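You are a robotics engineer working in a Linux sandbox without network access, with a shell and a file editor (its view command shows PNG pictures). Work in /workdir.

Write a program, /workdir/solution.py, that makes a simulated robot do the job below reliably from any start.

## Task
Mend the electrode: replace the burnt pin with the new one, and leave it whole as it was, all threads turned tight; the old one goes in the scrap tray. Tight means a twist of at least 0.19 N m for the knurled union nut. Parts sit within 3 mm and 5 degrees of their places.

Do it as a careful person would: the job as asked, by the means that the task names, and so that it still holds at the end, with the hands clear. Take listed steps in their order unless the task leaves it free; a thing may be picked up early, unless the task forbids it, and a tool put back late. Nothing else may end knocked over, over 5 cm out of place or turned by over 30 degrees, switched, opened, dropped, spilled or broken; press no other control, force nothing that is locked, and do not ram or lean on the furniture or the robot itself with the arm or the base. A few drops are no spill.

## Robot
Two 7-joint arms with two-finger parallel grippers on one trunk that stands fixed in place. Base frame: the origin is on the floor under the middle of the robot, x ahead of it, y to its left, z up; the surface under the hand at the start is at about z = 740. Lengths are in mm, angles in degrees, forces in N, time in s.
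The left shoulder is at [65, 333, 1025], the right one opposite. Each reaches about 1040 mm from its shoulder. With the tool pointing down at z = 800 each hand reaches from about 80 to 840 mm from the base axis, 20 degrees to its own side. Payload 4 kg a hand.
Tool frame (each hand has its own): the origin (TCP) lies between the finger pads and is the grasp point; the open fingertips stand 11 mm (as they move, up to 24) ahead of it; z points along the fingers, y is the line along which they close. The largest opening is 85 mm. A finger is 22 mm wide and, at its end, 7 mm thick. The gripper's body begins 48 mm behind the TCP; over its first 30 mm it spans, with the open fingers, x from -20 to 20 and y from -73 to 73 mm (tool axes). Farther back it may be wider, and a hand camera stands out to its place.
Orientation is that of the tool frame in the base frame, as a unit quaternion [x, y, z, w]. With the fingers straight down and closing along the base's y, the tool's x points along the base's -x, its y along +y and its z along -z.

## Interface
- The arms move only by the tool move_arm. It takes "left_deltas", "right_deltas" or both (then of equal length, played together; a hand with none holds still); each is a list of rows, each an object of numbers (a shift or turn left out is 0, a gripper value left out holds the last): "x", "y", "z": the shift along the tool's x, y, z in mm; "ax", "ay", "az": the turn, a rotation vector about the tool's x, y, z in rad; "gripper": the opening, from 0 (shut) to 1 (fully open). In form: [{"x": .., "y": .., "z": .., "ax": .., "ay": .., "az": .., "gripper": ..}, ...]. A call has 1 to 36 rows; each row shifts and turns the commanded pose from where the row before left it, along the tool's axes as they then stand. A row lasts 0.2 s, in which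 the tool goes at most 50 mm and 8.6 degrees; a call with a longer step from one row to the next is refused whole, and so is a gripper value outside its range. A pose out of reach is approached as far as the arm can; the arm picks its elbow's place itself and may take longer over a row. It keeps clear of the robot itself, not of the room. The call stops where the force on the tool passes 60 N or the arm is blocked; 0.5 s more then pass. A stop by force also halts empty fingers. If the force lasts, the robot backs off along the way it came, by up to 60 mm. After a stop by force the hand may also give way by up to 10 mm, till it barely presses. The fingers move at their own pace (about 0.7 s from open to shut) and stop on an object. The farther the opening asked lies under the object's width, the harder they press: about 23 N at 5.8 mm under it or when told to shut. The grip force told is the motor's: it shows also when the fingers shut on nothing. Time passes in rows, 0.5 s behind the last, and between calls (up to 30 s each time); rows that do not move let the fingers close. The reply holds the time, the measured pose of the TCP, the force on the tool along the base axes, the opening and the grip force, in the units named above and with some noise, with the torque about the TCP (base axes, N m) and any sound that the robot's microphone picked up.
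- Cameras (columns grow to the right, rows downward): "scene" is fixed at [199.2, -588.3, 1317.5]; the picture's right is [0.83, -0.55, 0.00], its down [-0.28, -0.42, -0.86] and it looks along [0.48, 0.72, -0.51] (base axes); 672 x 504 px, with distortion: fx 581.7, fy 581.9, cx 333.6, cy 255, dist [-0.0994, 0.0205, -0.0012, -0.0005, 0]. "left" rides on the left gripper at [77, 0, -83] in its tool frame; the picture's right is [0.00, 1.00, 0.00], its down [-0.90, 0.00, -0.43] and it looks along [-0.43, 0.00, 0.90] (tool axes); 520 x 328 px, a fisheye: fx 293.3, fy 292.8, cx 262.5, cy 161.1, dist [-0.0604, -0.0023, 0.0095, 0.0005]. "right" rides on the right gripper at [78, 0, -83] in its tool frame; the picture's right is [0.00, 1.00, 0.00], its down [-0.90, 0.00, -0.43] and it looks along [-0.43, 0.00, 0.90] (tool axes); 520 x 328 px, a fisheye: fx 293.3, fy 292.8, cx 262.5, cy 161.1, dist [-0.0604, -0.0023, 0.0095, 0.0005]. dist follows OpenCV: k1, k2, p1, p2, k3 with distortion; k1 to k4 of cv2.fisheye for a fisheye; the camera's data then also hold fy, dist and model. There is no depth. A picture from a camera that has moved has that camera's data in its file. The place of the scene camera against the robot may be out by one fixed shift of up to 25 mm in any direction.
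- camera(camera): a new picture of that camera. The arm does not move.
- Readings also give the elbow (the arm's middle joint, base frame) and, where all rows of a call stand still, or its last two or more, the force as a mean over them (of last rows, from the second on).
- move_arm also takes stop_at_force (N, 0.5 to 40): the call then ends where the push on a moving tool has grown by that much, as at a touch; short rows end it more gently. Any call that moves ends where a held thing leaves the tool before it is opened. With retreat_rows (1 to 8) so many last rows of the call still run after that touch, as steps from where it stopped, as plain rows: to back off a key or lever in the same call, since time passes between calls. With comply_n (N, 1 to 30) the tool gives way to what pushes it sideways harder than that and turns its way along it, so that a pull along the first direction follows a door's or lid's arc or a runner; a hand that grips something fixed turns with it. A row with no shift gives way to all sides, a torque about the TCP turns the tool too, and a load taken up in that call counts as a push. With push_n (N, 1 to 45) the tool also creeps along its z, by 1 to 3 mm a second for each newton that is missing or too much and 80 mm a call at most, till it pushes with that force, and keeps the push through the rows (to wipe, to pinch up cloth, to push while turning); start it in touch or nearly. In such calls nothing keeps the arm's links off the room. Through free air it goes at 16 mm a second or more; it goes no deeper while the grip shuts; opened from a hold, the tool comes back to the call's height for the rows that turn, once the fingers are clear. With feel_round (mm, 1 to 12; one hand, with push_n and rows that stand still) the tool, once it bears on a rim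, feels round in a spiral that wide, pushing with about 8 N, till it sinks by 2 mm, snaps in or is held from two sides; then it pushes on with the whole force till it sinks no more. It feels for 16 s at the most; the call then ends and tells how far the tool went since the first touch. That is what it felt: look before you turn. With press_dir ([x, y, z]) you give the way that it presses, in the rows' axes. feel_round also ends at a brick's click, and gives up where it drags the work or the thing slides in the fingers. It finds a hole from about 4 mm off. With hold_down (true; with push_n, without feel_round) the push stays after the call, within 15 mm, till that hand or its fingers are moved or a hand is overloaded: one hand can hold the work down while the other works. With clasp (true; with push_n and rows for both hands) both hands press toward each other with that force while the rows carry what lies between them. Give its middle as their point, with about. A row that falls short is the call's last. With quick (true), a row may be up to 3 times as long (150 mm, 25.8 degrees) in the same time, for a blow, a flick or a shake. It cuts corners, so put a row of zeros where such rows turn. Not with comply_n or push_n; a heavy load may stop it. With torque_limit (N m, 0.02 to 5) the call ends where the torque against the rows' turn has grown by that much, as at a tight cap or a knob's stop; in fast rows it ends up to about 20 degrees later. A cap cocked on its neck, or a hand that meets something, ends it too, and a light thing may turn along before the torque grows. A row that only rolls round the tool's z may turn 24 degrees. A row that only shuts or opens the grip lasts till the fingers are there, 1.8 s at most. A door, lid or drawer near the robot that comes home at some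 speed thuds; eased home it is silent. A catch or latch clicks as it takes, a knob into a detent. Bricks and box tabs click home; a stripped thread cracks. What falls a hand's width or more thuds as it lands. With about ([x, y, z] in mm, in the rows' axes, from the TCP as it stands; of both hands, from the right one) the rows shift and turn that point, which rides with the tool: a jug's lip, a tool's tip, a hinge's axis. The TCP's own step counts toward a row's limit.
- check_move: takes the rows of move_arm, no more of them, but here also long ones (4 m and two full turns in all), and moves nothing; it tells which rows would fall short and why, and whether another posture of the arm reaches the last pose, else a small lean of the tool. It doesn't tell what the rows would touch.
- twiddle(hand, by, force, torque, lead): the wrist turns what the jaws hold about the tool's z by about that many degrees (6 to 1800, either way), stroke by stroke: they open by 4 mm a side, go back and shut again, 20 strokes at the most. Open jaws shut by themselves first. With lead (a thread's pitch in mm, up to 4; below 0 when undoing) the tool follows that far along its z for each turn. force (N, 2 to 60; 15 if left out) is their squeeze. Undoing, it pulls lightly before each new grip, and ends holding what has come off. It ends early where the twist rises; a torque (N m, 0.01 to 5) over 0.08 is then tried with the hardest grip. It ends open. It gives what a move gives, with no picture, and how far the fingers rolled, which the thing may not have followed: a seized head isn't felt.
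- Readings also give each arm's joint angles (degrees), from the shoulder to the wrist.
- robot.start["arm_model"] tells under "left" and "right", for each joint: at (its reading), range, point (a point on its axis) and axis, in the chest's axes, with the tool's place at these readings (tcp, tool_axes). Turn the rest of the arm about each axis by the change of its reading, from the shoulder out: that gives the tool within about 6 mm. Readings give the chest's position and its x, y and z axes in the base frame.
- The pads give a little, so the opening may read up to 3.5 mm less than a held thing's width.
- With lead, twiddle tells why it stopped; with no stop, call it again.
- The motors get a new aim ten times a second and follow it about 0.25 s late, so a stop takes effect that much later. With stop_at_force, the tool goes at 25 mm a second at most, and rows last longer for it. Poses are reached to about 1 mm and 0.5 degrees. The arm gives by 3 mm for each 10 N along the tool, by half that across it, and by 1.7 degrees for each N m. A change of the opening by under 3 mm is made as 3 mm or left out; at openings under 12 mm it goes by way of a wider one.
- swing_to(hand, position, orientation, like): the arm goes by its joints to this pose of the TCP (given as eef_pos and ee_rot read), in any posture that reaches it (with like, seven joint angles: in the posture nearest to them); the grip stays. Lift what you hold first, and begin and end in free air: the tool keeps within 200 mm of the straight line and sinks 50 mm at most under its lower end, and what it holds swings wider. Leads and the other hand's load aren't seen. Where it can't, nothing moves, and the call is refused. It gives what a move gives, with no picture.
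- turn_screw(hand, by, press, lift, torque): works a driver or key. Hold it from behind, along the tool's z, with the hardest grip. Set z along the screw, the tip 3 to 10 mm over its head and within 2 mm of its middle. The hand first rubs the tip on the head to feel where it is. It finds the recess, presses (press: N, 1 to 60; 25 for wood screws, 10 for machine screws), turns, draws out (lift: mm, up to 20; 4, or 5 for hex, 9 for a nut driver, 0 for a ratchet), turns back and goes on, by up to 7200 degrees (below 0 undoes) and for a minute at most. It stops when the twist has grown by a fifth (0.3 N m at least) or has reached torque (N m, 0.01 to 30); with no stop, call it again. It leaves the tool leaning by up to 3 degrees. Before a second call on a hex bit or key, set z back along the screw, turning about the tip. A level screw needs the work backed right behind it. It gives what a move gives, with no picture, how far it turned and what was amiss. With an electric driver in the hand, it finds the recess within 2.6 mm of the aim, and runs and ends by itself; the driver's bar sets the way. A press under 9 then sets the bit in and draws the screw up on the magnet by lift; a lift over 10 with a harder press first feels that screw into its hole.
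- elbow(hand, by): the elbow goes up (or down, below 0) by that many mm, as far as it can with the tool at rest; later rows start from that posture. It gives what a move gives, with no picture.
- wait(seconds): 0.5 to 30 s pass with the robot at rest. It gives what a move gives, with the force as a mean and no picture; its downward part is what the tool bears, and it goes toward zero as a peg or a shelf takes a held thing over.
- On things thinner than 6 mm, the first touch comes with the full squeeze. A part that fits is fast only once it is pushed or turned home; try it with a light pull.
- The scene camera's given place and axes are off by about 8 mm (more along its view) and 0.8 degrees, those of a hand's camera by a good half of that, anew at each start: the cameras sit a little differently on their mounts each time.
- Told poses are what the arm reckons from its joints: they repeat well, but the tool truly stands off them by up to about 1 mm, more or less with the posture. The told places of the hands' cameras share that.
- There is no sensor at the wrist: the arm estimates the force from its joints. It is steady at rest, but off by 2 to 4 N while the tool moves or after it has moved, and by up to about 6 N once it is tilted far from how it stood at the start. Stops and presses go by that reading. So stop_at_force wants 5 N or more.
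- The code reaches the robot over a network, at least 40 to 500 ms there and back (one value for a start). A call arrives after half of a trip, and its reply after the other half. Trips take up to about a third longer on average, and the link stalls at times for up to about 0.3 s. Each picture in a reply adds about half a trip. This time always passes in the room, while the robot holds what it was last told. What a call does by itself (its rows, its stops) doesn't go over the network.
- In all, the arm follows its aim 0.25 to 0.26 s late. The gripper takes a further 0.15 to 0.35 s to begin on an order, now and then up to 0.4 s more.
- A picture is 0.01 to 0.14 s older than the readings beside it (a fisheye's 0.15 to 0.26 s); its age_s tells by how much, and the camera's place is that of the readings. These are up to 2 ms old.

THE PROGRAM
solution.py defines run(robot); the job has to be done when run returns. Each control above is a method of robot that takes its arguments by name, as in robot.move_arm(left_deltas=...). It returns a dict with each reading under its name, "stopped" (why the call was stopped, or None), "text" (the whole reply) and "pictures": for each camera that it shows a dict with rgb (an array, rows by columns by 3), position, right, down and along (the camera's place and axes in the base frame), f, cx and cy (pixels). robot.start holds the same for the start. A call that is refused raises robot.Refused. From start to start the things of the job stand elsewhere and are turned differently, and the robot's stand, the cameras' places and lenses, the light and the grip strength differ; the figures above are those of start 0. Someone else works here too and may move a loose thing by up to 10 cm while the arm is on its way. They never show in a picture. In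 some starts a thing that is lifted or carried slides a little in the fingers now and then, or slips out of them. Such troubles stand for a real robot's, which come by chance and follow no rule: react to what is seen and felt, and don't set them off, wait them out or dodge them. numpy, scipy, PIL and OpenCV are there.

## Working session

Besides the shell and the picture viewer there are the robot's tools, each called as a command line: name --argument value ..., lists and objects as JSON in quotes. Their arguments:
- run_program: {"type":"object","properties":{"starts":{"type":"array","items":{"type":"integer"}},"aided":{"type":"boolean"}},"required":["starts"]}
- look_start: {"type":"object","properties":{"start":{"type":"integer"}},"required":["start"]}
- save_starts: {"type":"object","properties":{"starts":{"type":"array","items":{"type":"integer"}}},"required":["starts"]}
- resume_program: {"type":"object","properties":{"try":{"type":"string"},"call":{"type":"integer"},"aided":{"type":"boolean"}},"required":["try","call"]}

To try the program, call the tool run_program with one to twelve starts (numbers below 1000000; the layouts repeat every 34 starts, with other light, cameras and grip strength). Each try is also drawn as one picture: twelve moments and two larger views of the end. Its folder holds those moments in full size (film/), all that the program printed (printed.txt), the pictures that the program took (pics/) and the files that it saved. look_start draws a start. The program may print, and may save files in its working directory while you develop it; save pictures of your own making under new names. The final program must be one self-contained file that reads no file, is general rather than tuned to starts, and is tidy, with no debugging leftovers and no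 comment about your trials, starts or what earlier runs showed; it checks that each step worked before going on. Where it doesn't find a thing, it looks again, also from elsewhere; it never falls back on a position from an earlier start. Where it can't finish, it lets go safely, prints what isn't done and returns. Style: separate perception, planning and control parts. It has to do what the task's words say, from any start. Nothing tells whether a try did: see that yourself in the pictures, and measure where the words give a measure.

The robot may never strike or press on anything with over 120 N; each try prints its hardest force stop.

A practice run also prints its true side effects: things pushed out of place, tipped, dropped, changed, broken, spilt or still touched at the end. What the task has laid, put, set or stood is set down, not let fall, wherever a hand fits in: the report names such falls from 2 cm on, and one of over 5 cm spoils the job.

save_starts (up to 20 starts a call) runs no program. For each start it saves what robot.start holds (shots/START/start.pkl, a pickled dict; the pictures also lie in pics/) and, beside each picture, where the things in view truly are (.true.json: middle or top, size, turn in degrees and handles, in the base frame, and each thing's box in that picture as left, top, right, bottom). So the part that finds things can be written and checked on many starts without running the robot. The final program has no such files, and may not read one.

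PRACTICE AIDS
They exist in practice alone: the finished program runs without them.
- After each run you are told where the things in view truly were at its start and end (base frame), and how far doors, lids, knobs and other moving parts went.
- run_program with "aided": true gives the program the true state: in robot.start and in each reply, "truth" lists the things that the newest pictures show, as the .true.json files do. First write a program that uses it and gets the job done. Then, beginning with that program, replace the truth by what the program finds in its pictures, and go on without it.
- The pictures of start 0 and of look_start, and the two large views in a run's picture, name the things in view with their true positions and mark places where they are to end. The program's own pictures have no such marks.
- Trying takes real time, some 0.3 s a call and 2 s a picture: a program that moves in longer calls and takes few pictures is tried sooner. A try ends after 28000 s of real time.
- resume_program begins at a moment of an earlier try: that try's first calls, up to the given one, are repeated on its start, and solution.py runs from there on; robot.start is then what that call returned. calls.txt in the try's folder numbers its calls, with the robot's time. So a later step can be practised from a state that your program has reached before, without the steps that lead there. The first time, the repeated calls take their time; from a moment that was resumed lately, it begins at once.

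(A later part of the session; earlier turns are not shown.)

```bash
sed -n 1,480p /workdir/solution.py
```

```text
"""Mends a nut weld electrode: the burnt pin comes out and the new one goes in.

The file has five parts: geometry, perception, planning, control and the job itself.
Lengths are in mm and angles in degrees, in the base frame unless said otherwise.
"""
from collections import namedtuple
from itertools import chain, combinations, product

import cv2
import numpy as np
from scipy.spatial.transform import Rotation


class Trouble(Exception):
    """The job cannot go on; the message says why."""


class Mishap(Exception):
    """A step did not work out, and can be tried again after a fresh look."""


# =============================================================================
# Geometry: the parts and the hand
# =============================================================================

UP = np.array([0.0, 0.0, 1.0])
BENCH = 740.0
BENCH_FRONT = 190.0
FINGER_WIDTH = 22.0
FULL_OPENING = 85.0


def unit(v):
    v = np.asarray(v, float)
    return v / (np.linalg.norm(v, axis=-1, keepdims=True) + 1e-12)


def rotation(degrees):
    """The matrix of a rotation vector given in degrees."""
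    return Rotation.from_rotvec(np.asarray(degrees, float), degrees=True).as_matrix()


def angle_between(a, b):
    return float(np.degrees(np.arccos(np.clip(unit(a) @ unit(b), -1, 1))))


def wrapped(degrees):
    return (degrees + 180.0) % 360.0 - 180.0


def level(degrees):
    """The horizontal unit vector with this heading."""
    return np.array([np.cos(np.radians(degrees)), np.sin(np.radians(degrees)), 0.0])


def heading(v):
    return float(np.degrees(np.arctan2(v[1], v[0])))


def apart(a, b):
    """The distance between two places, seen from above."""
    return float(np.hypot(a[0] - b[0], a[1] - b[1]))


def at_height(place, z):
    return np.array([place[0], place[1], z], float)


class Pose(namedtuple("Pose", "position frame")):
    """A pose of a tool; the columns of frame are its axes."""

    @property
    def height(self):
        return self.position[2]

    @property
    def camera_side(self):
        return heading(np.cross(self.frame[:, 1], -UP))

    def raised(self, by):
        return Pose(self.position + by * UP, self.frame)


def tool_frame(camera_side, lean=0.0):
    """Fingers down, the camera toward the heading camera_side. A lean above 0 lowers the camera."""
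    x = level(camera_side)
    y = np.cross(-UP, x)
    return rotation(-lean * y) @ np.column_stack([x, y, -UP])


def fingertip(opening):
    """How far the fingertips stand ahead of the TCP: they swing forward as they shut."""
    return float(np.sqrt(57.0 ** 2 - (opening / 2 - 5.0) ** 2) - 32.2)


def tips_height(pose, opening):
    """The height of the fingertips' lower corners."""
    return pose.height + fingertip(opening) * pose.frame[2, 2] - FINGER_WIDTH / 2 * abs(pose.frame[2, 0])


class Shape:
    """A turned part: its section as (radius, height), the rims that show as edges, and
    the flanks (radius, height, radius, height) that form its outline."""
    CELL = 0.2

    def __init__(self, section, rims, flanks):
        self.section, self.rims, self.flanks = np.array(section, float), rims, flanks
        self.radius, self.height = self.section.max(axis=0)
        self.girth = np.reshape(flanks[0], (2, 2)).mean(axis=0)
        grid = np.zeros((int(self.height / self.CELL) + 8, int(self.radius / self.CELL) + 8), np.uint8)
        cv2.fillPoly(grid, [np.round(self.section / self.CELL + [0, 3]).astype(np.int32)], 1)
        self.core = cv2.erode(grid, np.ones((3, 3), np.uint8)).astype(bool)


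class Body(namedtuple("Body", "shape foot axis")):
    """A shape in space: the middle of its lower face, and its axis."""

    @property
    def middle(self):
        return self.along(self.shape.height / 2)

    @property
    def tilt(self):
        return angle_between(self.axis, UP)

    @property
    def upright(self):
        return self.tilt < 40

    @property
    def inverted(self):
        return self.tilt > 140

    @property
    def lying(self):
        return not (self.upright or self.inverted)

    @property
    def heights(self):
        """Its lowest and its highest z."""
        r, z = self.shape.section.T
        centres, spread = self.foot[2] + z * self.axis[2], r * np.hypot(*self.axis[:2])
        return float((centres - spread).min()), float((centres + spread).max())

    def along(self, height):
        return self.foot + self.axis * height

    def moved(self, shift):
        return self._replace(foot=self.foot + shift)

    def turned(self, degrees, pivot):
        turn = rotation(degrees)
        return Body(self.shape, pivot + turn @ (self.foot - pivot), turn @ self.axis)

    def into(self, pose):
        """This body in the frame of the pose."""
        return Body(self.shape, (self.foot - pose.position) @ pose.frame, self.axis @ pose.frame)

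    def out_of(self, pose):
        """This body, given in the frame of the pose, in the base frame."""
        return Body(self.shape, pose.position + pose.frame @ self.foot, pose.frame @ self.axis)

    def contains(self, points):
        offset = points - self.foot
        z = offset @ self.axis
        r = np.sqrt(np.maximum((offset * offset).sum(-1) - z * z, 0))
        core = self.shape.core
        row = np.clip(np.round(z / Shape.CELL + 3), 0, core.shape[0] - 1).astype(int)
        col = np.clip(np.round(r / Shape.CELL), 0, core.shape[1] - 1).astype(int)
        return core[row, col]

    def surface(self, marks, eye):
        """Points for marks (radius, height, radians round the axis from the side facing eye)."""
        side = unit(np.cross(self.axis, eye - self.foot))
        front = np.cross(side, self.axis)
        r, z, phi = marks.T[:, :, None]
        return self.foot + z * self.axis + r * (np.cos(phi) * front + np.sin(phi) * side)

    def edge_marks(self, eye, spacing):
        """Marks on the rims and on the outline seen from eye, and for each a neighbour along its edge."""
        marks, steps = [], []
        for r, z in self.shape.rims:
            count = max(4, int(2 * np.pi * r / spacing))
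            marks += [(r, z, phi) for phi in np.linspace(-np.pi, np.pi, count, endpoint=False)]
            steps += [(0, 0, 0.01)] * count
        rise = (eye - self.foot) @ self.axis
        reach = np.linalg.norm(np.cross(eye - self.foot, self.axis)) + 1e-6
        for r0, z0, r1, z1 in self.shape.flanks:
            slope = (r1 - r0) / (z1 - z0)
            cosine = (r0 + slope * (rise - z0)) / reach
            if abs(cosine) < 0.95:
                count = max(1, int((z1 - z0) * reach / np.hypot(reach, rise) / spacing))
                for z in z0 + (np.arange(count) + 0.5) * (z1 - z0) / count:
                    marks += [(r0 + slope * (z - z0), z, s * np.arccos(cosine)) for s in (-1, 1)]
                    steps += [(0.1 * slope, 0.1, 0)] * 2
        return np.array(marks), np.array(marks) + steps


class Box(namedtuple("Box", "middle heading size")):
    """A box that stands on the bench, with its length along heading."""

    @property
    def top(self):
        return BENCH + self.size[2]

    def inset(self, points):
        """How far inside its outline the points lie, seen from above."""
        offset = points - self.middle
        return np.minimum(*(self.size[k] / 2 - abs(offset @ level(self.heading + 90 * k)) for k in (0, 1)))

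    def grid(self, spacing):
        """Points that cover it, seen from above, each in the middle of a cell of about this size."""
        steps = [np.linspace(spacing - side, side - spacing, int(side / spacing) + 1) / 2 for side in self.size[:2]]
        return np.array([self.middle + a * level(self.heading) + b * level(self.heading + 90)
                         for a in steps[0] for b in steps[1]])


HOLDER = Shape([(0, 0), (19.4, 0), (19.4, 48), (12.5, 48), (12.5, 34), (0, 34)],
               [(19.6, 48), (12.5, 48), (19.4, 0)], [(19.4, 1, 19.4, 36)])
HOLDER_SEAT = 42.0
PIN = Shape([(0, 0), (12, 0), (12, 26), (5, 26), (5, 54), (3.8, 60), (1.5, 64), (0, 64)],
            [(12, 0), (12, 26), (1.5, 64)], [(12, 0, 12, 26), (5, 27, 5, 54), (5, 54, 3.8, 60)])

# seat: height of its foot over the bench in the electrode; width: where it is gripped;
# hold: height of the fingertips over its foot when it is gripped upright.
Part = namedtuple("Part", "name shape colour seat width hold")
OLD_PIN = Part("burnt pin", PIN, "dark", 76.0, 10.0, 29.0)
NEW_PIN = Part("new pin", PIN, "white", 76.0, 10.0, 29.0)
SLEEVE = Part("sleeve", Shape([(5.7, 0), (12, 0), (12, 14), (5.7, 14)],
                              [(12, 0), (5.7, 0), (12, 14), (5.7, 14)], [(12, 0, 12, 14)]),
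              "green", 102.0, 24.0, 3.0)
HEAD = Part("copper head",
            Shape([(12.6, 0), (19.3, 0), (19.3, 4.4), (16, 4.4), (15.8, 36), (6.2, 36), (6.2, 27), (12.6, 27)],
                  [(19.3, 0), (12.6, 0), (19.2, 4.4), (15.8, 36), (6.2, 36)], [(16, 5, 16, 35)]),
            "copper", 90.0, 32.0, 10.0)
NUT = Part("union nut", Shape([(20.3, 0), (25.8, 0), (25.8, 18), (17.1, 18), (17.1, 13), (20.3, 13)],
                              [(25.8, 0), (20.3, 0), (25.8, 18), (17.1, 18)], [(26, 2, 26, 16)]),
           "brass", 82.0, 52.0, 3.5)
SEATED = 2.5
PITCH = 1.5
THREAD = 6.0
TRAY_SIZE = (160.0, 130.0, 30.0)
TRAY_FLOOR = 4.0
PLATE_SIZE = (130.0, 110.0, 10.0)
BLOCK_SIZE = (66.0, 60.0, 42.0)
FITTINGS_SIZE = (100.0, 12.0, 58.0)
SCREW_SIZE = (10.0, 10.0, 18.0)
SCREW_OFFSET = (52.0, 42.0)


def slack(part):
    """How far the part can slide down between the pads and still be held."""
    return min(part.shape.height - part.hold, 24.0)


def seated(part, site):
    """The part in its place in the electrode, whose axis meets the bench at site."""
    return Body(part.shape, site + part.seat * UP, UP)


def electrode(site, stack):
    """The bodies of the holder and of the parts on it."""
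    return [Body(HOLDER, site + HOLDER_SEAT * UP, UP)] + [seated(part, site) for part in stack]


# =============================================================================
# Perception
# =============================================================================

NO_MOUNT_ERROR = np.zeros(6)
# For each colour: its hue, how far that may be off, and its least saturation.
HUES = {"red": (358, 11, 0.42), "copper": (21, 11, 0.35), "brass": (46, 14, 0.33), "green": (135, 50, 0.2),
        "blue": (217, 25, 0.4)}


class Camera:
    """A hand's fisheye camera, corrected by mount: a shift and a turn in its own axes."""

    def __init__(self, data, mount):
        axes = Rotation.from_matrix(np.column_stack([data["right"], data["down"], data["along"]])).as_matrix()
        self.eye = np.asarray(data["position"], float) + axes @ mount[:3]
        self.axes = axes @ rotation(mount[3:])
        self.focus = np.array([data["f"], data["fy"]])
        self.centre = np.array([data["cx"], data["cy"]])
        self.dist = np.append(np.asarray(data["dist"], float)[3::-1], 1.0)

    def project(self, points):
        local = (points - self.eye) @ self.axes
        off_axis = np.hypot(local[..., 0], local[..., 1]) + 1e-9
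        angle = np.arctan2(off_axis, local[..., 2])
        bent = angle * np.polyval(self.dist, np.minimum(angle, 1.3) ** 2)
        return local[..., :2] * (bent / off_axis)[..., None] * self.focus + self.centre

    def rays(self, pixels):
        """The directions in which these pixels look."""
        flat = (np.asarray(pixels, float) - self.centre) / self.focus
        bent = angle = np.linalg.norm(flat, axis=-1, keepdims=True) + 1e-9
        for _ in range(8):
            angle = bent / np.polyval(self.dist, angle ** 2)
        return np.concatenate([flat * np.sin(angle) / bent, np.cos(angle)], axis=-1) @ self.axes.T

    def on_plane(self, pixels, z):
        """Where the rays of these pixels meet the height z."""
        rays = self.rays(pixels)
        return self.eye + rays * (z - self.eye[2]) / np.minimum(rays[..., 2:], -1e-3)

    def pixel_size(self, point):
        """How many mm a pixel spans at this point."""
        return float(np.linalg.norm(point - self.eye) / self.focus[0])


def lookup(image, pixels):
    """The image's values at the nearest pixels."""
    cols = np.clip(np.round(pixels[..., 0]).astype(int), 0, image.shape[1] - 1)
    rows = np.clip(np.round(pixels[..., 1]).astype(int), 0, image.shape[0] - 1)
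    return image[rows, cols]


def blobs(mask):
    """The pixels (column, row) of each connected patch, largest first."""
    count, labels = cv2.connectedComponents(mask.astype(np.uint8))
    patches = [np.argwhere(labels == k)[:, ::-1] for k in range(1, count)]
    return sorted(patches, key=len, reverse=True)


def opened(mask, size):
    kernel = cv2.getStructuringElement(cv2.MORPH_ELLIPSE, (size, size))
    return cv2.morphologyEx(mask.astype(np.uint8), cv2.MORPH_OPEN, kernel).astype(bool)


class Picture:
    """A hand camera's picture, with the pose and the opening of the hand that took it."""

    def __init__(self, data, mount, pose, opening):
        self.data, self.pose, self.opening = data, pose, opening
        self.camera = Camera(data, mount)
        rgb = self._balanced(np.asarray(data["rgb"], np.float32))
        self.glare = rgb[..., 0] > max(0.9 * rgb[..., 0].max(), 160)
        self.tone = cv2.GaussianBlur(np.log(rgb + 25), (0, 0), 0.6)
        self.slopes = [cv2.Sobel(self.tone, -1, 1, 0) / 8, cv2.Sobel(self.tone, -1, 0, 1) / 8]
        self.hue, self.saturation, self.value = cv2.split(
            cv2.cvtColor(cv2.GaussianBlur(rgb, (0, 0), 0.9), cv2.COLOR_RGB2HSV))

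    @staticmethod
    def _balanced(rgb):
        """The picture scaled so that the grey bench, which fills most of it, is a neutral 120."""
        pixels = rgb[::4, ::4].reshape(-1, 3)
        high, low = pixels.max(axis=1), pixels.min(axis=1)
        greyish = (high - low < 0.3 * high) & (high > 0.5 * np.percentile(high, 70))
        return rgb * (120 / np.maximum(np.median(pixels[greyish] if greyish.any() else pixels, axis=0), 10))

    def coloured(self, colour):
        """The mask of what clearly has the colour; white and dark are judged against the surroundings."""
        if colour in ("white", "dark"):
            around = cv2.medianBlur(np.clip(self.value / 2, 1, 255).astype(np.uint8), 61) * 2.0
            if colour == "white":
                return (self.saturation < 0.25) & (self.value > 1.16 * np.minimum(around, 150))
            return (self.saturation < 0.45) & (self.value < 0.62 * around)
        hue, width, least = HUES[colour]
        return (abs(wrapped(self.hue - hue)) < width) & (self.saturation > least) & (self.value > 25)

    def may_be(self, colour):
        """The mask of what may have the colour, allowing for shadows and for light from the copper."""
        if colour == "white":
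            return (self.saturation < 0.3) & (self.value > 60)
        if colour == "dark":
            return (self.saturation < 0.65) & (self.value < 80)
        hue, width, least = HUES[colour]
        return (abs(wrapped(self.hue - hue)) < 1.45 * width) & (self.saturation > 0.6 * least)

    def plain_grey(self, steepest):
        """The mask of what is grey and has no edge steeper than this."""
        smooth = cv2.GaussianBlur(self.tone, (0, 0), 1.1)
        slope = np.sqrt((cv2.Sobel(smooth, -1, 1, 0) ** 2 + cv2.Sobel(smooth, -1, 0, 1) ** 2).mean(axis=2)) / 8
        return opened((slope < steepest) & (self.saturation < 0.25), 5)

    def bare_bench(self):
        """The mask of the largest plain grey area."""
        mask = np.zeros(self.value.shape, bool)
        for patch in blobs(self.plain_grey(0.022) & (self.value > 40))[:1]:
            mask[patch[:, 1], patch[:, 0]] = True
        return mask

    def shows(self, points, margin=3):
        """Which points lie in the picture and are not behind the fingers."""
        pixels = self.camera.project(points)
        size = np.array(self.value.shape[::-1])
        inside = ((pixels >= margin) & (pixels < size - margin)).all(axis=-1)
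        eye = (self.camera.eye - self.pose.position) @ self.pose.frame
        rays = (points - self.camera.eye) @ self.pose.frame
        half, tip = self.opening / 2, fingertip(self.opening)
        for x in (19.0, 12.0, 6.0, 0.0, -6.0, -12.0):
            share = (x - eye[0]) / np.minimum(rays[..., 0], -1e-6)
            y, back = abs(eye[1] + share * rays[..., 1]) - half, tip - eye[2] - share * rays[..., 2]
            pad = (abs(x) <= 12) & (back > -2) & (y > -1) & (y < 13 + 0.3 * back)
            links = (back > 32) & (y > -1 - (back - 32) * max(half - 6, 0) / 45) & (y < 42)
            inside &= ~((share < 1) & (pad | links))
        return inside

    def edge_strength(self, pixels, normals):
        """From 0 to 1: how clearly an edge with this normal runs through each pixel."""
        dx, dy = lookup(self.slopes[0], pixels), lookup(self.slopes[1], pixels)
        nx, ny = normals[..., :1], normals[..., 1:]
        across = np.linalg.norm(dx * nx + dy * ny, axis=-1)
        along = np.linalg.norm(dx * ny - dy * nx, axis=-1)
        clear = np.maximum(across - along, 0)
        return clear / (clear + 0.06)

    def best_shift(self, pixels, normals, reach):
        """The shift, of up to reach pixels, that lays these edge points best on the picture's edges."""
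        steps = np.arange(-int(reach), int(reach) + 1, 1 if reach < 12 else 2)
        shifts = np.stack(np.meshgrid(steps, steps), axis=-1).reshape(-1, 2)
        few = slice(None, None, 1 + len(pixels) // 150)
        return shifts[self.edge_strength(pixels[few] + shifts[:, None], normals[few]).mean(axis=1).argmax()]

    def nearest_edges(self, pixels, normals, reach):
        """For each point, how far along its normal the likeliest edge lies, and a weight."""
        steps = np.arange(-reach - 1, reach + 1.01, 0.25)
        lines = pixels[:, None] + steps[:, None] * normals[:, None]
        sideways = (normals[:, ::-1] * [1, -1])[:, None]
        profile = np.mean([cv2.remap(self.tone, (lines + k * sideways).astype(np.float32), None, cv2.INTER_CUBIC,
                                     borderMode=cv2.BORDER_REPLICATE) for k in (-1, 0, 1)], axis=0)
        slope = np.linalg.norm(profile[:, 4:] - profile[:, :-4], axis=-1)
        before, here, after, steps = slope[:, :-2], slope[:, 1:-1], slope[:, 2:], steps[3:-3]
        merit = np.where((here >= before) & (here > after), here * np.exp(-0.5 * (steps / reach) ** 2), 0)
        best = np.arange(len(pixels)), merit.argmax(axis=1)
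        between = 0.125 * (before - after)[best] / np.minimum((before - 2 * here + after)[best], -1e-6)
        return steps[best[1]] + np.clip(between, -0.2, 0.2), np.minimum(merit[best] / 0.12, 1)


# One picture of a model: the bodies that are fitted, and others that may hide them.
Sight = namedtuple("Sight", "picture camera bodies others")
Edges = namedtuple("Edges", "marks pixels normals")
# A body found in pictures, and how much they look like it.
Sighting = namedtuple("Sighting", "merit body")
LIKELY = 0.45
# The merit that leaves no doubt about a part of each colour; white has faint edges on the grey bench.
SURE = {"white": 0.56, "dark": 0.63, "green": 0.63, "copper": 0.66, "brass": 0.66}


def merit_of(sighting):
    return sighting.merit


def visible_edges(sight):
    """The edge points of each of the sight's bodies that the picture should show."""
    camera, result = sight.camera, []
    for body in sight.bodies:
        marks, neighbours = body.edge_marks(camera.eye, 3 * camera.pixel_size(body.middle))
        points = body.surface(marks, camera.eye)
        toward_eye = points[:, None] + unit(camera.eye - points)[:, None] * np.r_[1:30:1.0, 30:130:3.0][:, None]
        seen = sight.picture.shows(points)
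        for other in sight.bodies + sight.others:
            seen &= ~other.contains(toward_eye).any(axis=1)
        pixels = camera.project(points[seen])
        tangents = unit(camera.project(body.surface(neighbours[seen], camera.eye)) - pixels)
        result.append(Edges(marks[seen], pixels, tangents[:, ::-1] * [1, -1]))
    return result


def edge_support(sight):
    """From 0 to 1: how much of the edges of the sight's bodies the picture shows, faintly or clearly."""
    edges = visible_edges(sight)
    pixels, normals = np.vstack([e.pixels for e in edges]), np.vstack([e.normals for e in edges])
    strength = np.max([sight.picture.edge_strength(pixels + k * normals, normals) for k in (-0.6, 0, 0.6)], axis=0)
    return float((strength ** 2 / (strength ** 2 + 0.06)).sum() / (len(pixels) + 8))


def fit(model, spread, search=0.0):
    """The parameters that lay model(parameters), a list of sights, on the edges in their pictures.

    They start from zero and are held to it by spread; search is how many mm the start may be off."""
    spread = np.asarray(spread, float)
    parameters = np.zeros(len(spread))
    for reach in ([None] if search else []) + [3.5, 2.5, 2.0, 1.5]:
        marks, targets, normals, weights = [], [], [], []
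        for sight in model(parameters):
            edges = visible_edges(sight)
            pixels, across = np.vstack([e.pixels for e in edges]), np.vstack([e.normals for e in edges])
            marks.append([e.marks for e in edges])
```

```bash
sed -n 481,940p /workdir/solution.py
```

```text
            if not len(pixels):
                continue
            if reach is None:
                far = min(max(search / sight.camera.pixel_size(sight.bodies[-1].middle), 3), 30)
                offsets, weight = across @ sight.picture.best_shift(pixels, across, far), np.ones(len(pixels))
            else:
                offsets, weight = sight.picture.nearest_edges(pixels, across, reach)
            targets.append(pixels + offsets[:, None] * across)
            normals.append(across)
            weights.append(weight)
        if not targets:
            break
        targets, normals, weights = np.vstack(targets), np.vstack(normals), np.concatenate(weights)

        def misfit(p):
            pixels = [sight.camera.project(body.surface(m, sight.camera.eye))
                      for sight, sight_marks in zip(model(p), marks) for body, m in zip(sight.bodies, sight_marks)]
            return ((np.vstack(pixels) - targets) * normals).sum(axis=1)

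        error = misfit(parameters)
        slopes = np.column_stack([(misfit(parameters + 0.01 * e) - error) / 0.01 for e in np.eye(len(spread))])
        step = np.zeros(len(spread))
        for scale in (4.0, 2.0, 1.0, 0.7, 0.7, 0.7):
            weight = weights / (1 + ((error + slopes @ step) / (scale if reach else 3.0)) ** 2) / 4
            step = -np.linalg.solve(slopes.T @ (slopes * weight[:, None]) + np.diag(spread ** -2),
                                    slopes.T @ (weight * error) + parameters / spread ** 2)
        parameters = parameters + step
    return parameters


def silhouette(picture, body):
    """The mask of the pixels that the body covers."""
    mask = np.zeros(picture.value.shape, np.uint8)
    ring = np.linspace(0, 2 * np.pi, 24, endpoint=False)
    section = body.shape.section
    for lower, upper in zip(section, np.roll(section, -1, axis=0)):
        if upper[1] > lower[1]:
            marks = np.array([(r, z, phi) for r, z in (lower, upper) for phi in ring])
            pixels = picture.camera.project(body.surface(marks, picture.camera.eye))
            cv2.fillConvexPoly(mask, cv2.convexHull(np.round(pixels * 8).astype(np.int32)), 1, shift=3)
    return mask.astype(bool)


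def colour_share(picture, body, colour, others):
    """How much of the body may have the colour, leaving out what the fingers or the others hide.

    Glare hides the colour too, but speaks a little for a metal."""
    pixels = np.argwhere(silhouette(picture, body))[:, ::-1]
    pixels = pixels[::1 + len(pixels) // 300]
    depths = np.linalg.norm(body.middle - picture.camera.eye) + np.arange(-90, 36, 1.5)
    points = picture.camera.eye + picture.camera.rays(pixels)[:, None] * depths[:, None]
    inside = body.contains(points)
    before = inside.cumsum(axis=1) == 0
    seen = inside.any(axis=1) & picture.shows(points[np.arange(len(points)), inside.argmax(axis=1)])
    for other in others:
        seen &= ~(other.contains(points) & before).any(axis=1)
    glare, fits = lookup(picture.glare, pixels[seen]), lookup(picture.may_be(colour), pixels[seen])
    weights = np.where(glare, 0.3 if colour in ("copper", "brass") else 0.0, 1.0)
    return float(weights @ (fits | glare) / (weights.sum() + 3))


def find_electrode(picture, stack):
    """Where the whole electrode's axis meets the bench, roughly, or None."""
    best = Sighting(LIKELY + 0.1, None)
    for patch in blobs(opened(picture.coloured("brass") | picture.coloured("copper"), 3)):
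        place = picture.camera.on_plane(patch.mean(axis=0), BENCH + 90)
        area = len(patch) * picture.camera.pixel_size(place) ** 2
        if not (1200 < area < 7000 and np.hypot(*place[:2]) < 1000):
            continue

        def model(p, start=at_height(place, BENCH)):
            return [Sight(picture, picture.camera, electrode(start + [p[0], p[1], 0], stack), [])]

        sight = model(fit(model, [20, 20], search=18))[0]
        colours = [colour_share(picture, body, part.colour, [other for other in sight.bodies if other is not body])
                   for part, body in zip(stack, sight.bodies[1:]) if part in (HEAD, NUT)]
        best = max(best, Sighting(edge_support(sight) * min(colours), sight.bodies[0]), key=merit_of)
    return None if best.body is None else at_height(best.body.foot, BENCH)


def calibrate(pictures, site, stack):
    """The camera's mount error and the electrode's site, from close pictures taken from several sides."""
    def model(p):
        return [Sight(picture, Camera(picture.data, p[:6]), electrode(site + p[6:], stack), []) for picture in pictures]

    found = fit(model, [3, 3, 4, 0.4, 0.4, 0.4, 15, 15, 1.0], search=16)
    return found[:6], site + found[6:], min(edge_support(sight) for sight in model(found))


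def find_fittings(pictures, site):
    """The heading of the hose fittings, and so of the block and the plate under the electrode."""
    ways = np.array([level(turn) for turn in range(0, 360, 3)])
    votes = np.zeros(len(ways))
    for picture in pictures:
        for colour, out in (("red", 38), ("blue", -38)):
            votes += lookup(picture.coloured(colour), picture.camera.project(site + 52 * UP + out * ways))
    return heading(votes ** 3 @ ways)


def find_tray(picture):
    """The scrap tray, if the picture shows all of it."""
    camera, (length, width, height) = picture.camera, TRAY_SIZE
    red = cv2.morphologyEx(picture.coloured("red").astype(np.uint8), cv2.MORPH_CLOSE, np.ones((5, 5), np.uint8))
    for patch in blobs(opened(red, 3))[:4]:
        outline = camera.on_plane(cv2.convexHull(patch.astype(np.int32))[:, 0], BENCH + height / 2)
        middle, sides, turn = cv2.minAreaRect(outline[:, :2].astype(np.float32))
        if -15 < max(sides) - length < 40 and -15 < min(sides) - width < 40:
            return Box(at_height(middle, BENCH), turn if sides[0] > sides[1] else turn + 90, TRAY_SIZE)
    return None


def rest_poses(shape, place):
    """The ways in which a shape can rest with its middle over place, on a support at place's height."""
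    poses = [Body(shape, place, UP)]
    if shape in (HEAD.shape, NUT.shape):
        poses.append(Body(shape, place + shape.height * UP, -UP))
    for turn in range(0, 180 if shape is SLEEVE.shape else 360, 15):
        body = Body(shape, np.zeros(3), unit(level(turn) - (0.105 if shape is HEAD.shape else 0) * UP))
        poses.append(body.moved(at_height(place - body.middle, place[2] - body.heights[0])))
    return poses


def likeness(picture, part, body, others):
    """From 0 to 1: how much the picture looks like the part being there."""
    share = colour_share(picture, body, part.colour, others)
    return edge_support(Sight(picture, picture.camera, [body], others)) * min(share / 0.8, 1.0) ** 2


def overall_likeness(pictures, part, body, others):
    return float(np.mean([likeness(picture, part, body, others) for picture in pictures]))


def refine_loose(pictures, body, others, search, rise=0.3, tip=0.2):
    """The body fitted to the pictures; its height may change by about rise and its tilt by about tip."""
    def placed(p):
        return body.turned(p[3:], body.middle).moved(p[:3])

    def model(p):
        return [Sight(picture, picture.camera, [placed(p)], others) for picture in pictures]

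    return placed(fit(model, [10, 10, rise, tip, tip, 10], search))


def patches_of(picture, part, others):
    """The patches of the part's colour and about its size that the others do not explain."""
    mask = picture.coloured(part.colour)
    for other in others:
        mask &= ~silhouette(picture, other)
    for patch in blobs(cv2.morphologyEx(mask.astype(np.uint8), cv2.MORPH_CLOSE, np.ones((3, 3), np.uint8)))[:40]:
        pixel = picture.camera.pixel_size(picture.camera.on_plane(patch.mean(axis=0), BENCH + 20))
        extent = 2 * np.linalg.norm(patch - patch.mean(axis=0), axis=1).max() * pixel
        longest = np.hypot(2 * part.shape.radius, part.shape.height)
        if len(patch) * pixel ** 2 > part.shape.radius ** 2 and extent < 1.6 * longest:
            yield patch


def best_match(picture, body, others):
    """How well the body's edges match the picture's within 16 mm of where they lie, and its middle's pixel then."""
    edges, pixel = visible_edges(Sight(picture, picture.camera, [body], others))[0], picture.camera.project(body.middle)
    if len(edges.pixels) < 9:
        return 0.0, pixel
    shift = picture.best_shift(edges.pixels, edges.normals, min(16 / picture.camera.pixel_size(body.middle), 24))
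    return picture.edge_strength(edges.pixels + shift, edges.normals).mean(), pixel + shift


def find_part(picture, part, others, can_rest):
    """Sightings of the part lying loose, the likeliest first.

    others are bodies known to be there, and can_rest tells where a loose part can be."""
    camera, sightings = picture.camera, []
    for patch in patches_of(picture, part, others):
        guesses = []
        for body in rest_poses(part.shape, BENCH * UP):
            body = body.moved(camera.on_plane(patch.mean(axis=0), body.middle[2]) - body.middle)
            if can_rest(part, body) and picture.shows(np.array([body.foot, body.along(part.shape.height)])).all():
                merit, pixel = best_match(picture, body, [])
                middle = camera.on_plane(pixel, body.middle[2])
                guesses.append((merit + 0.05 * (body.tilt < 5), body.moved(middle - body.middle)))
        found = [refine_loose([picture], guess, [], search=0) for _, guess in sorted(guesses, key=lambda g: -g[0])[:4]]
        merits = [likeness(picture, part, body, []) * min(lookup(silhouette(picture, body), patch).mean() / 0.8, 1)
                  for body in found]
        sightings += [max(map(Sighting, merits, found), key=merit_of)] if found else []
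    return sorted((s for s in sightings if s.merit > LIKELY and can_rest(part, s.body)), key=merit_of, reverse=True)


def confirm_loose(pictures, part, body, others):
    """The body fitted to pictures from different sides, with its least likeness in them.

    It rests on the bench unless the pictures clearly show it higher."""
    results = []
    for rise in (0, 8):
        eye = pictures[0].camera.eye
        guess = body.moved((eye - body.middle) * rise / (eye[2] - body.middle[2]))
        found = refine_loose(pictures, guess, others, search=0, rise=4)
        if found.heights[0] < BENCH + 2.5:
            found = refine_loose(pictures, found.moved((BENCH - found.heights[0]) * UP), others, search=0, rise=0.05)
        results.append(Sighting(min(likeness(picture, part, found, others) for picture in pictures), found))
    return max(results, key=merit_of)


def meeting(pictures, pixels):
    """The point nearest to the rays of one pixel in each picture, and how far it lies off them."""
    eyes = np.array([picture.camera.eye for picture in pictures])[..., None]
    rays = np.array([picture.camera.rays(pixel) for picture, pixel in zip(pictures, pixels)])
    across = np.eye(3) - rays[:, None] * rays[..., None]
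    point = np.linalg.solve(across.sum(axis=0), (across @ eyes).sum(axis=0))
    return point[:, 0], np.linalg.norm(across @ (point - eyes), axis=1).max()


def likely_middles(pictures, part, near, others):
    """The place near, and points round it where patches of the part's colour meet in two of the pictures."""
    alike = [other for other in others if part is HEAD and other.shape is HOLDER]
    patches = [[(picture, patch.mean(axis=0)) for patch in patches_of(picture, part, alike)] for picture in pictures]
    meetings = [meeting(*zip(*pair)) for both in combinations(patches, 2) for pair in product(*both)]
    middles = [near]
    for point, miss in sorted(meetings, key=lambda found: found[1] + 0.03 * apart(found[0], near)):
        if miss < 6 and apart(point, near) < 120 and BENCH < point[2] < BENCH + 160:
            middles += [point] if all(np.linalg.norm(point - other) > 12 for other in middles) else []
    return middles[:5]


def find_askew(pictures, part, near, others, can_rest):
    """A sighting of the part near a place, at any height and tilt, from pictures taken all round it."""
    axes = [rotation(tilt * level(turn)) @ UP for tilt in range(0, 181, 18)
            for turn in np.linspace(0, 360, 1 + int(19 * np.sin(np.radians(tilt))), endpoint=False)]
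    guesses = []
    for middle, axis in product(likely_middles(pictures, part, near, others), axes):
        body = Body(part.shape, middle - axis * part.shape.height / 2, axis)
        matches = sorted(((*best_match(picture, body, others), picture) for picture in pictures), key=lambda m: m[0])
        merits, pixels, best = zip(*matches[-2:])
        place, miss = meeting(best, pixels)
        guesses.append(Sighting(np.mean(merits) - 0.02 * miss, body.moved(place - middle)))
    guesses = [body for _, body in sorted(guesses, key=merit_of) if can_rest(part, body)][-40:]
    found = sorted(guesses, key=lambda body: overall_likeness(pictures, part, body, others))[-8:]
    for _ in range(2):
        found = [refine_loose(pictures, body, others, search=0, rise=5, tip=12) for body in found]
    found = [body for body in found if can_rest(part, body)]
    if not found:
        return Sighting(0.0, None)
    merit, body = max((Sighting(overall_likeness(pictures, part, body, others), body) for body in found), key=merit_of)
    squared = [pose.moved(body.middle - pose.middle) for pose in rest_poses(part.shape, BENCH * UP)]
    square = max(squared, key=lambda pose: abs(pose.axis @ body.axis) if part is SLEEVE else pose.axis @ body.axis)
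    square = confirm_loose(pictures, part, square, others).body
    return Sighting(merit, square if overall_likeness(pictures, part, square, others) > merit - 0.04 else body)


def electrode_shift(picture, bodies, others):
    """How far the electrode's bodies stand from their known place in this picture, past the others."""
    def model(p):
        return [Sight(picture, picture.camera, [body.moved([p[0], p[1], 0]) for body in bodies], others)]

    return np.append(fit(model, [0.6, 0.6]), 0.0)


def spot_is_free(picture, place, radius, colour, others):
    """Whether the picture shows, past the others, only bare bench or a floor of this colour round the place."""
    steps = np.arange(-radius, radius + 1, 3.0)
    points = place + np.array([(x, y, 0) for x in steps for y in steps if np.hypot(x, y) <= radius])
    pixels = picture.camera.project(points)
    hidden = np.any([silhouette(picture, other) for other in others], axis=0).astype(np.uint8)
    seen = picture.shows(points) & (lookup(cv2.dilate(hidden, np.ones((21, 21), np.uint8)), pixels) == 0)
    floor = picture.plain_grey(0.045) if colour is None else picture.coloured(colour)
    return (seen & ~lookup(floor, pixels)).sum() < 0.15 * seen.sum() + 3


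def best_rise(picture, part, body, rises, others):
    """How far over its supposed place the picture shows the part's body, trying these rises."""
    def sight(rise):
        return Sight(picture, picture.camera, [body.moved(rise * UP)], others)

    rises = sorted(rises, key=lambda rise: 0.002 * abs(rise) - edge_support(sight(rise)))[:8]
    rise = max(rises, key=lambda rise: likeness(picture, part, body.moved(rise * UP), others) - 0.002 * abs(rise))
    return rise + fit(lambda p: [sight(rise + p[0])], [1.5])[0]


def find_on_electrode(picture, part, seat, others):
    """A sighting of the part at or over its seat on the electrode."""
    shift = electrode_shift(picture, others, [seat])
    seat, others = seat.moved(shift), [other.moved(shift) for other in others]
    body = seat.moved(best_rise(picture, part, seat, np.arange(0, 16, 1.0), others) * UP)
    body = body.moved(fit(lambda p: [Sight(picture, picture.camera, [body.moved(p)], others)], [0.15, 0.15, 0.3]))
    return Sighting(likeness(picture, part, body, others), body.moved(-shift))


def slide_in_hand(picture, part, held):
    """How far the held body (in the tool frame) has slid down between the pads."""
    return -best_rise(picture, part, held.out_of(picture.pose), -np.arange(0, slack(part) + 2), [])


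def centred_in_hand(picture, held):
    """The held body, which has not slid, with the small sideways offset that the picture shows."""
    body = held.out_of(picture.pose)
    shift = fit(lambda p: [Sight(picture, picture.camera, [body.moved([p[0], p[1], 0])], [])], [0.25, 0.25])
    return body.moved([shift[0], shift[1], 0]).into(picture.pose)


class BenchMap:
    """Which cells of the bench were seen to be bare."""
    CELL = 5.0

    def __init__(self):
        x, y = np.meshgrid(np.arange(300, 1200, self.CELL), np.arange(-750, 750, self.CELL), indexing="ij")
        self.points = np.stack([x, y, np.full_like(x, BENCH)], axis=-1)
        self.bare = np.zeros(x.shape, bool)
        self.low = np.zeros(x.shape, bool)

    def add(self, picture):
        """Marks what the picture shows to be bare, or to be the tray or the pad, which are low."""
        shown, pixels = picture.shows(self.points), picture.camera.project(self.points)
        self.bare |= shown & lookup(picture.bare_bench(), pixels)
        self.low |= shown & lookup(opened(picture.coloured("red") | picture.coloured("blue"), 9), pixels)

    def room(self):
        """For each cell, the distance to the nearest one that is not bare; specks don't count."""
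        taken = np.pad(opened(~self.bare, 2), 1, constant_values=True)
        return cv2.distanceTransform((~taken).astype(np.uint8), cv2.DIST_L2, 5)[1:-1, 1:-1] * self.CELL

    def back_edge(self, beyond):
        """For each column of cells, the x past beyond where the leaflet or the wall begins."""
        taken = opened(~self.bare & ~self.low & (self.points[..., 0] > beyond), 17)
        taken[-1] = True
        return self.points[taken.argmax(axis=0), 0, 0]


# =============================================================================
# Planning
# =============================================================================

WRIST = 310.0
UPPER_ARM, FOREARM = 421.0, 314.0
ARM_SPAN = (290.0, UPPER_ARM + FOREARM - 6.0)
WRIST_ROLL = 160.0
TRAVEL_MARGIN = 10.0
HOVER_GAP = 14.0
BACKDROP_SLOPE, BACKDROP_HEIGHT = 2.2, 275.0
LEANS = (0, -12, -24, -36, 12, 24)
FLIP_LEANS = (-55, -45)

# How the fingers go round a body: by its ends or by its sides, with what share of their full depth, how far
# off their middle line, turned how far from square, and with how much of their opening to spare.
Style = namedtuple("Style", "endwise depth offset skew spare")
FIRM = Style(False, 1.0, 0, 0, 18)
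CRAMPED = [Style(True, 1.0, 0, 0, 18), Style(False, 1.0, 0, -22, 26), Style(False, 1.0, 0, 22, 26),
           *(Style(endwise, 0.5, offset, 0, 10) for offset in (0, -6, 6) for endwise in (True, False))]

# What the planner knows of an arm: roll is its last joint, roll_sense that joint's change per degree of yaw.
ArmState = namedtuple("ArmState", "side shoulder pose roll roll_sense")
# A way to do a step: go to hover, from where the hand works down to low.
Option = namedtuple("Option", "cost hover low")
# Where a part is to rest (under its middle), its tilt there, and the height at which it is brought there.
Target = namedtuple("Target", "place tilt above")
# One carry: its hand, the hand's lean and grip, the ways to that grip and the places to end at, the best first.
Carry = namedtuple("Carry", "side lean grip options targets")


class World:
    """What is known of the bench: the electrode, the parts on it and the loose ones."""

    def __init__(self):
        self.map = BenchMap()
        self.site = None
        self.back_edge = None
        self.fixture = []
        self.tray = None
        self.stack = {}
        self.loose = {}
        self.touches = []

    def place_electrode(self, site, turn, parts):
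        self.site, self.stack = site, {part: seated(part, site) for part in parts}
        self.fixture = [Box(at_height(site, BENCH), turn, size) for size in (PLATE_SIZE, BLOCK_SIZE, FITTINGS_SIZE)]
        for along, across in product(*[(-offset, offset) for offset in SCREW_OFFSET]):
            self.fixture.append(Box(site + along * level(turn) + across * level(turn + 90), turn, SCREW_SIZE))

    def note_touch(self, pose, opening):
        """Keeps posts under both fingertips, one of which has met something that was not known."""
        for side in (-1, 1):
            x, y, z = pose.position + pose.frame @ [0, side * (opening / 2 + 3.5), fingertip(opening)]
            self.touches.append((x, y, 5, z))

    def forget(self, part):
        self.stack.pop(part, None)
        self.loose.pop(part, None)

    def note(self, part, body):
        """Keeps where the part was seen, on the electrode's axis or loose, and returns its body as kept."""
        self.forget(part)
        if part is SLEEVE and body.axis @ (UP - 0.3 * level(heading(body.middle))) < 0:
            body = Body(body.shape, body.along(body.shape.height), -body.axis)
        if apart(body.middle, self.site) < SEATED and body.tilt < 3:
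            seat = seated(part, self.site)
            rise = body.foot[2] - seat.foot[2]
            self.stack[part] = body = seat if rise < SEATED else seat.moved(rise * UP)
        else:
            self.loose[part] = body
        return body

    def fixed_bodies(self, without=None):
        """The holder and the parts on it."""
        return electrode(self.site, []) + [body for part, body in self.stack.items() if part is not without]

    def bodies(self, without=None):
        return self.fixed_bodies(without) + [body for part, body in self.loose.items() if part is not without]

    def top(self, without=None):
        """The height of the electrode's highest point."""
        return max(body.heights[1] for body in self.fixed_bodies(without))

    def can_rest(self, part, body):
        """Whether the loose part can be there: before the leaflet and the wall, inside nothing and not in the air."""
        x, y = body.middle[:2]
        columns, block = abs(self.map.points[0, :, 1] - y) < 8, self.fixture[1]
        girth = body.surface(np.array([(*body.shape.girth, phi) for phi in np.arange(12) * np.pi / 6]), self.site)
        inside = [other.contains(girth) for other in self.bodies(part)]
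        inside.append((block.inset(girth) > 1) & (girth[:, 2] < block.top - 2))
        supports = [BENCH + 18] + [box.top for box in self.fixture + [self.tray] if box.inset(body.middle) > -20]
        support = self.top(part) if apart(body.middle, self.site) < 45 else max(supports)
        return bool(columns.any() and BENCH_FRONT < x < self.back_edge[columns].max() + 25
                    and np.any(inside, axis=0).mean() < 0.3 and BENCH - 5 < body.heights[0] < support + 3)

    def posts(self, bodies):
        """The bodies and the furnishings as upright posts: x, y, radius and top."""
        posts = self.touches + [(*point[:2], 5, box.top) for box in self.fixture for point in box.grid(8.0)]
        for body in bodies:
            corners = body.shape.section
            for radius, height in np.vstack([corners, (corners + np.roll(corners, 1, axis=0)) / 2]):
                centre = body.along(height)
                posts.append((*centre[:2], radius, centre[2] + radius * np.hypot(*body.axis[:2])))
        floor = self.tray.grid(7.0)
        posts += [(*point[:2], 5, self.tray.top) for point in floor[self.tray.inset(floor) < 4]]
        for y, front in zip(self.map.points[0, ::3, 1], self.back_edge[::3]):
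            posts += [(front + depth, y, 9, BENCH + min(25 + BACKDROP_SLOPE * depth, BACKDROP_HEIGHT))
                      for depth in range(5, 200, 15) if np.hypot(front + depth, y) < 1150]
        return np.array(posts, float)

    def travel_posts(self):
        return np.empty((0, 4)) if self.site is None else self.posts(self.bodies())

    def work_posts(self, part, pose):
        """What the hand has to keep off while it grips the part or sets it down at this pose."""
        if part is None:
            return self.travel_posts()
        if apart(pose.position + fingertip(part.width) * pose.frame[:, 2], self.site) > 20:
            return self.posts(self.bodies(part))
        return self.posts([body for other, body in self.loose.items() if other is not part])

    def room_at(self, places, without=None):
        """How far these places are from anything that stands on the bench."""
        cells = np.round((places[:, :2] - self.map.points[0, 0, :2]) / self.map.CELL).astype(int)
        room = self.map.room()[cells[:, 0], cells[:, 1]]
        for part, body in self.loose.items():
            if part is not without:
                room = np.minimum(room, np.linalg.norm(places[:, :2] - body.middle[:2], axis=1) - body.shape.radius)
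        return np.minimum(room, np.linalg.norm(places - self.tray.middle, axis=1) - 100)

    def parking_targets(self, arm, part, tilt):
        """Bare places on the bench that the arm reaches straight from above, the best first."""
        places = self.map.points[::4, ::4].reshape(-1, 3)
        room = self.room_at(places, part)
        from_site = np.linalg.norm(places[:, :2] - self.site[:2], axis=1)
```

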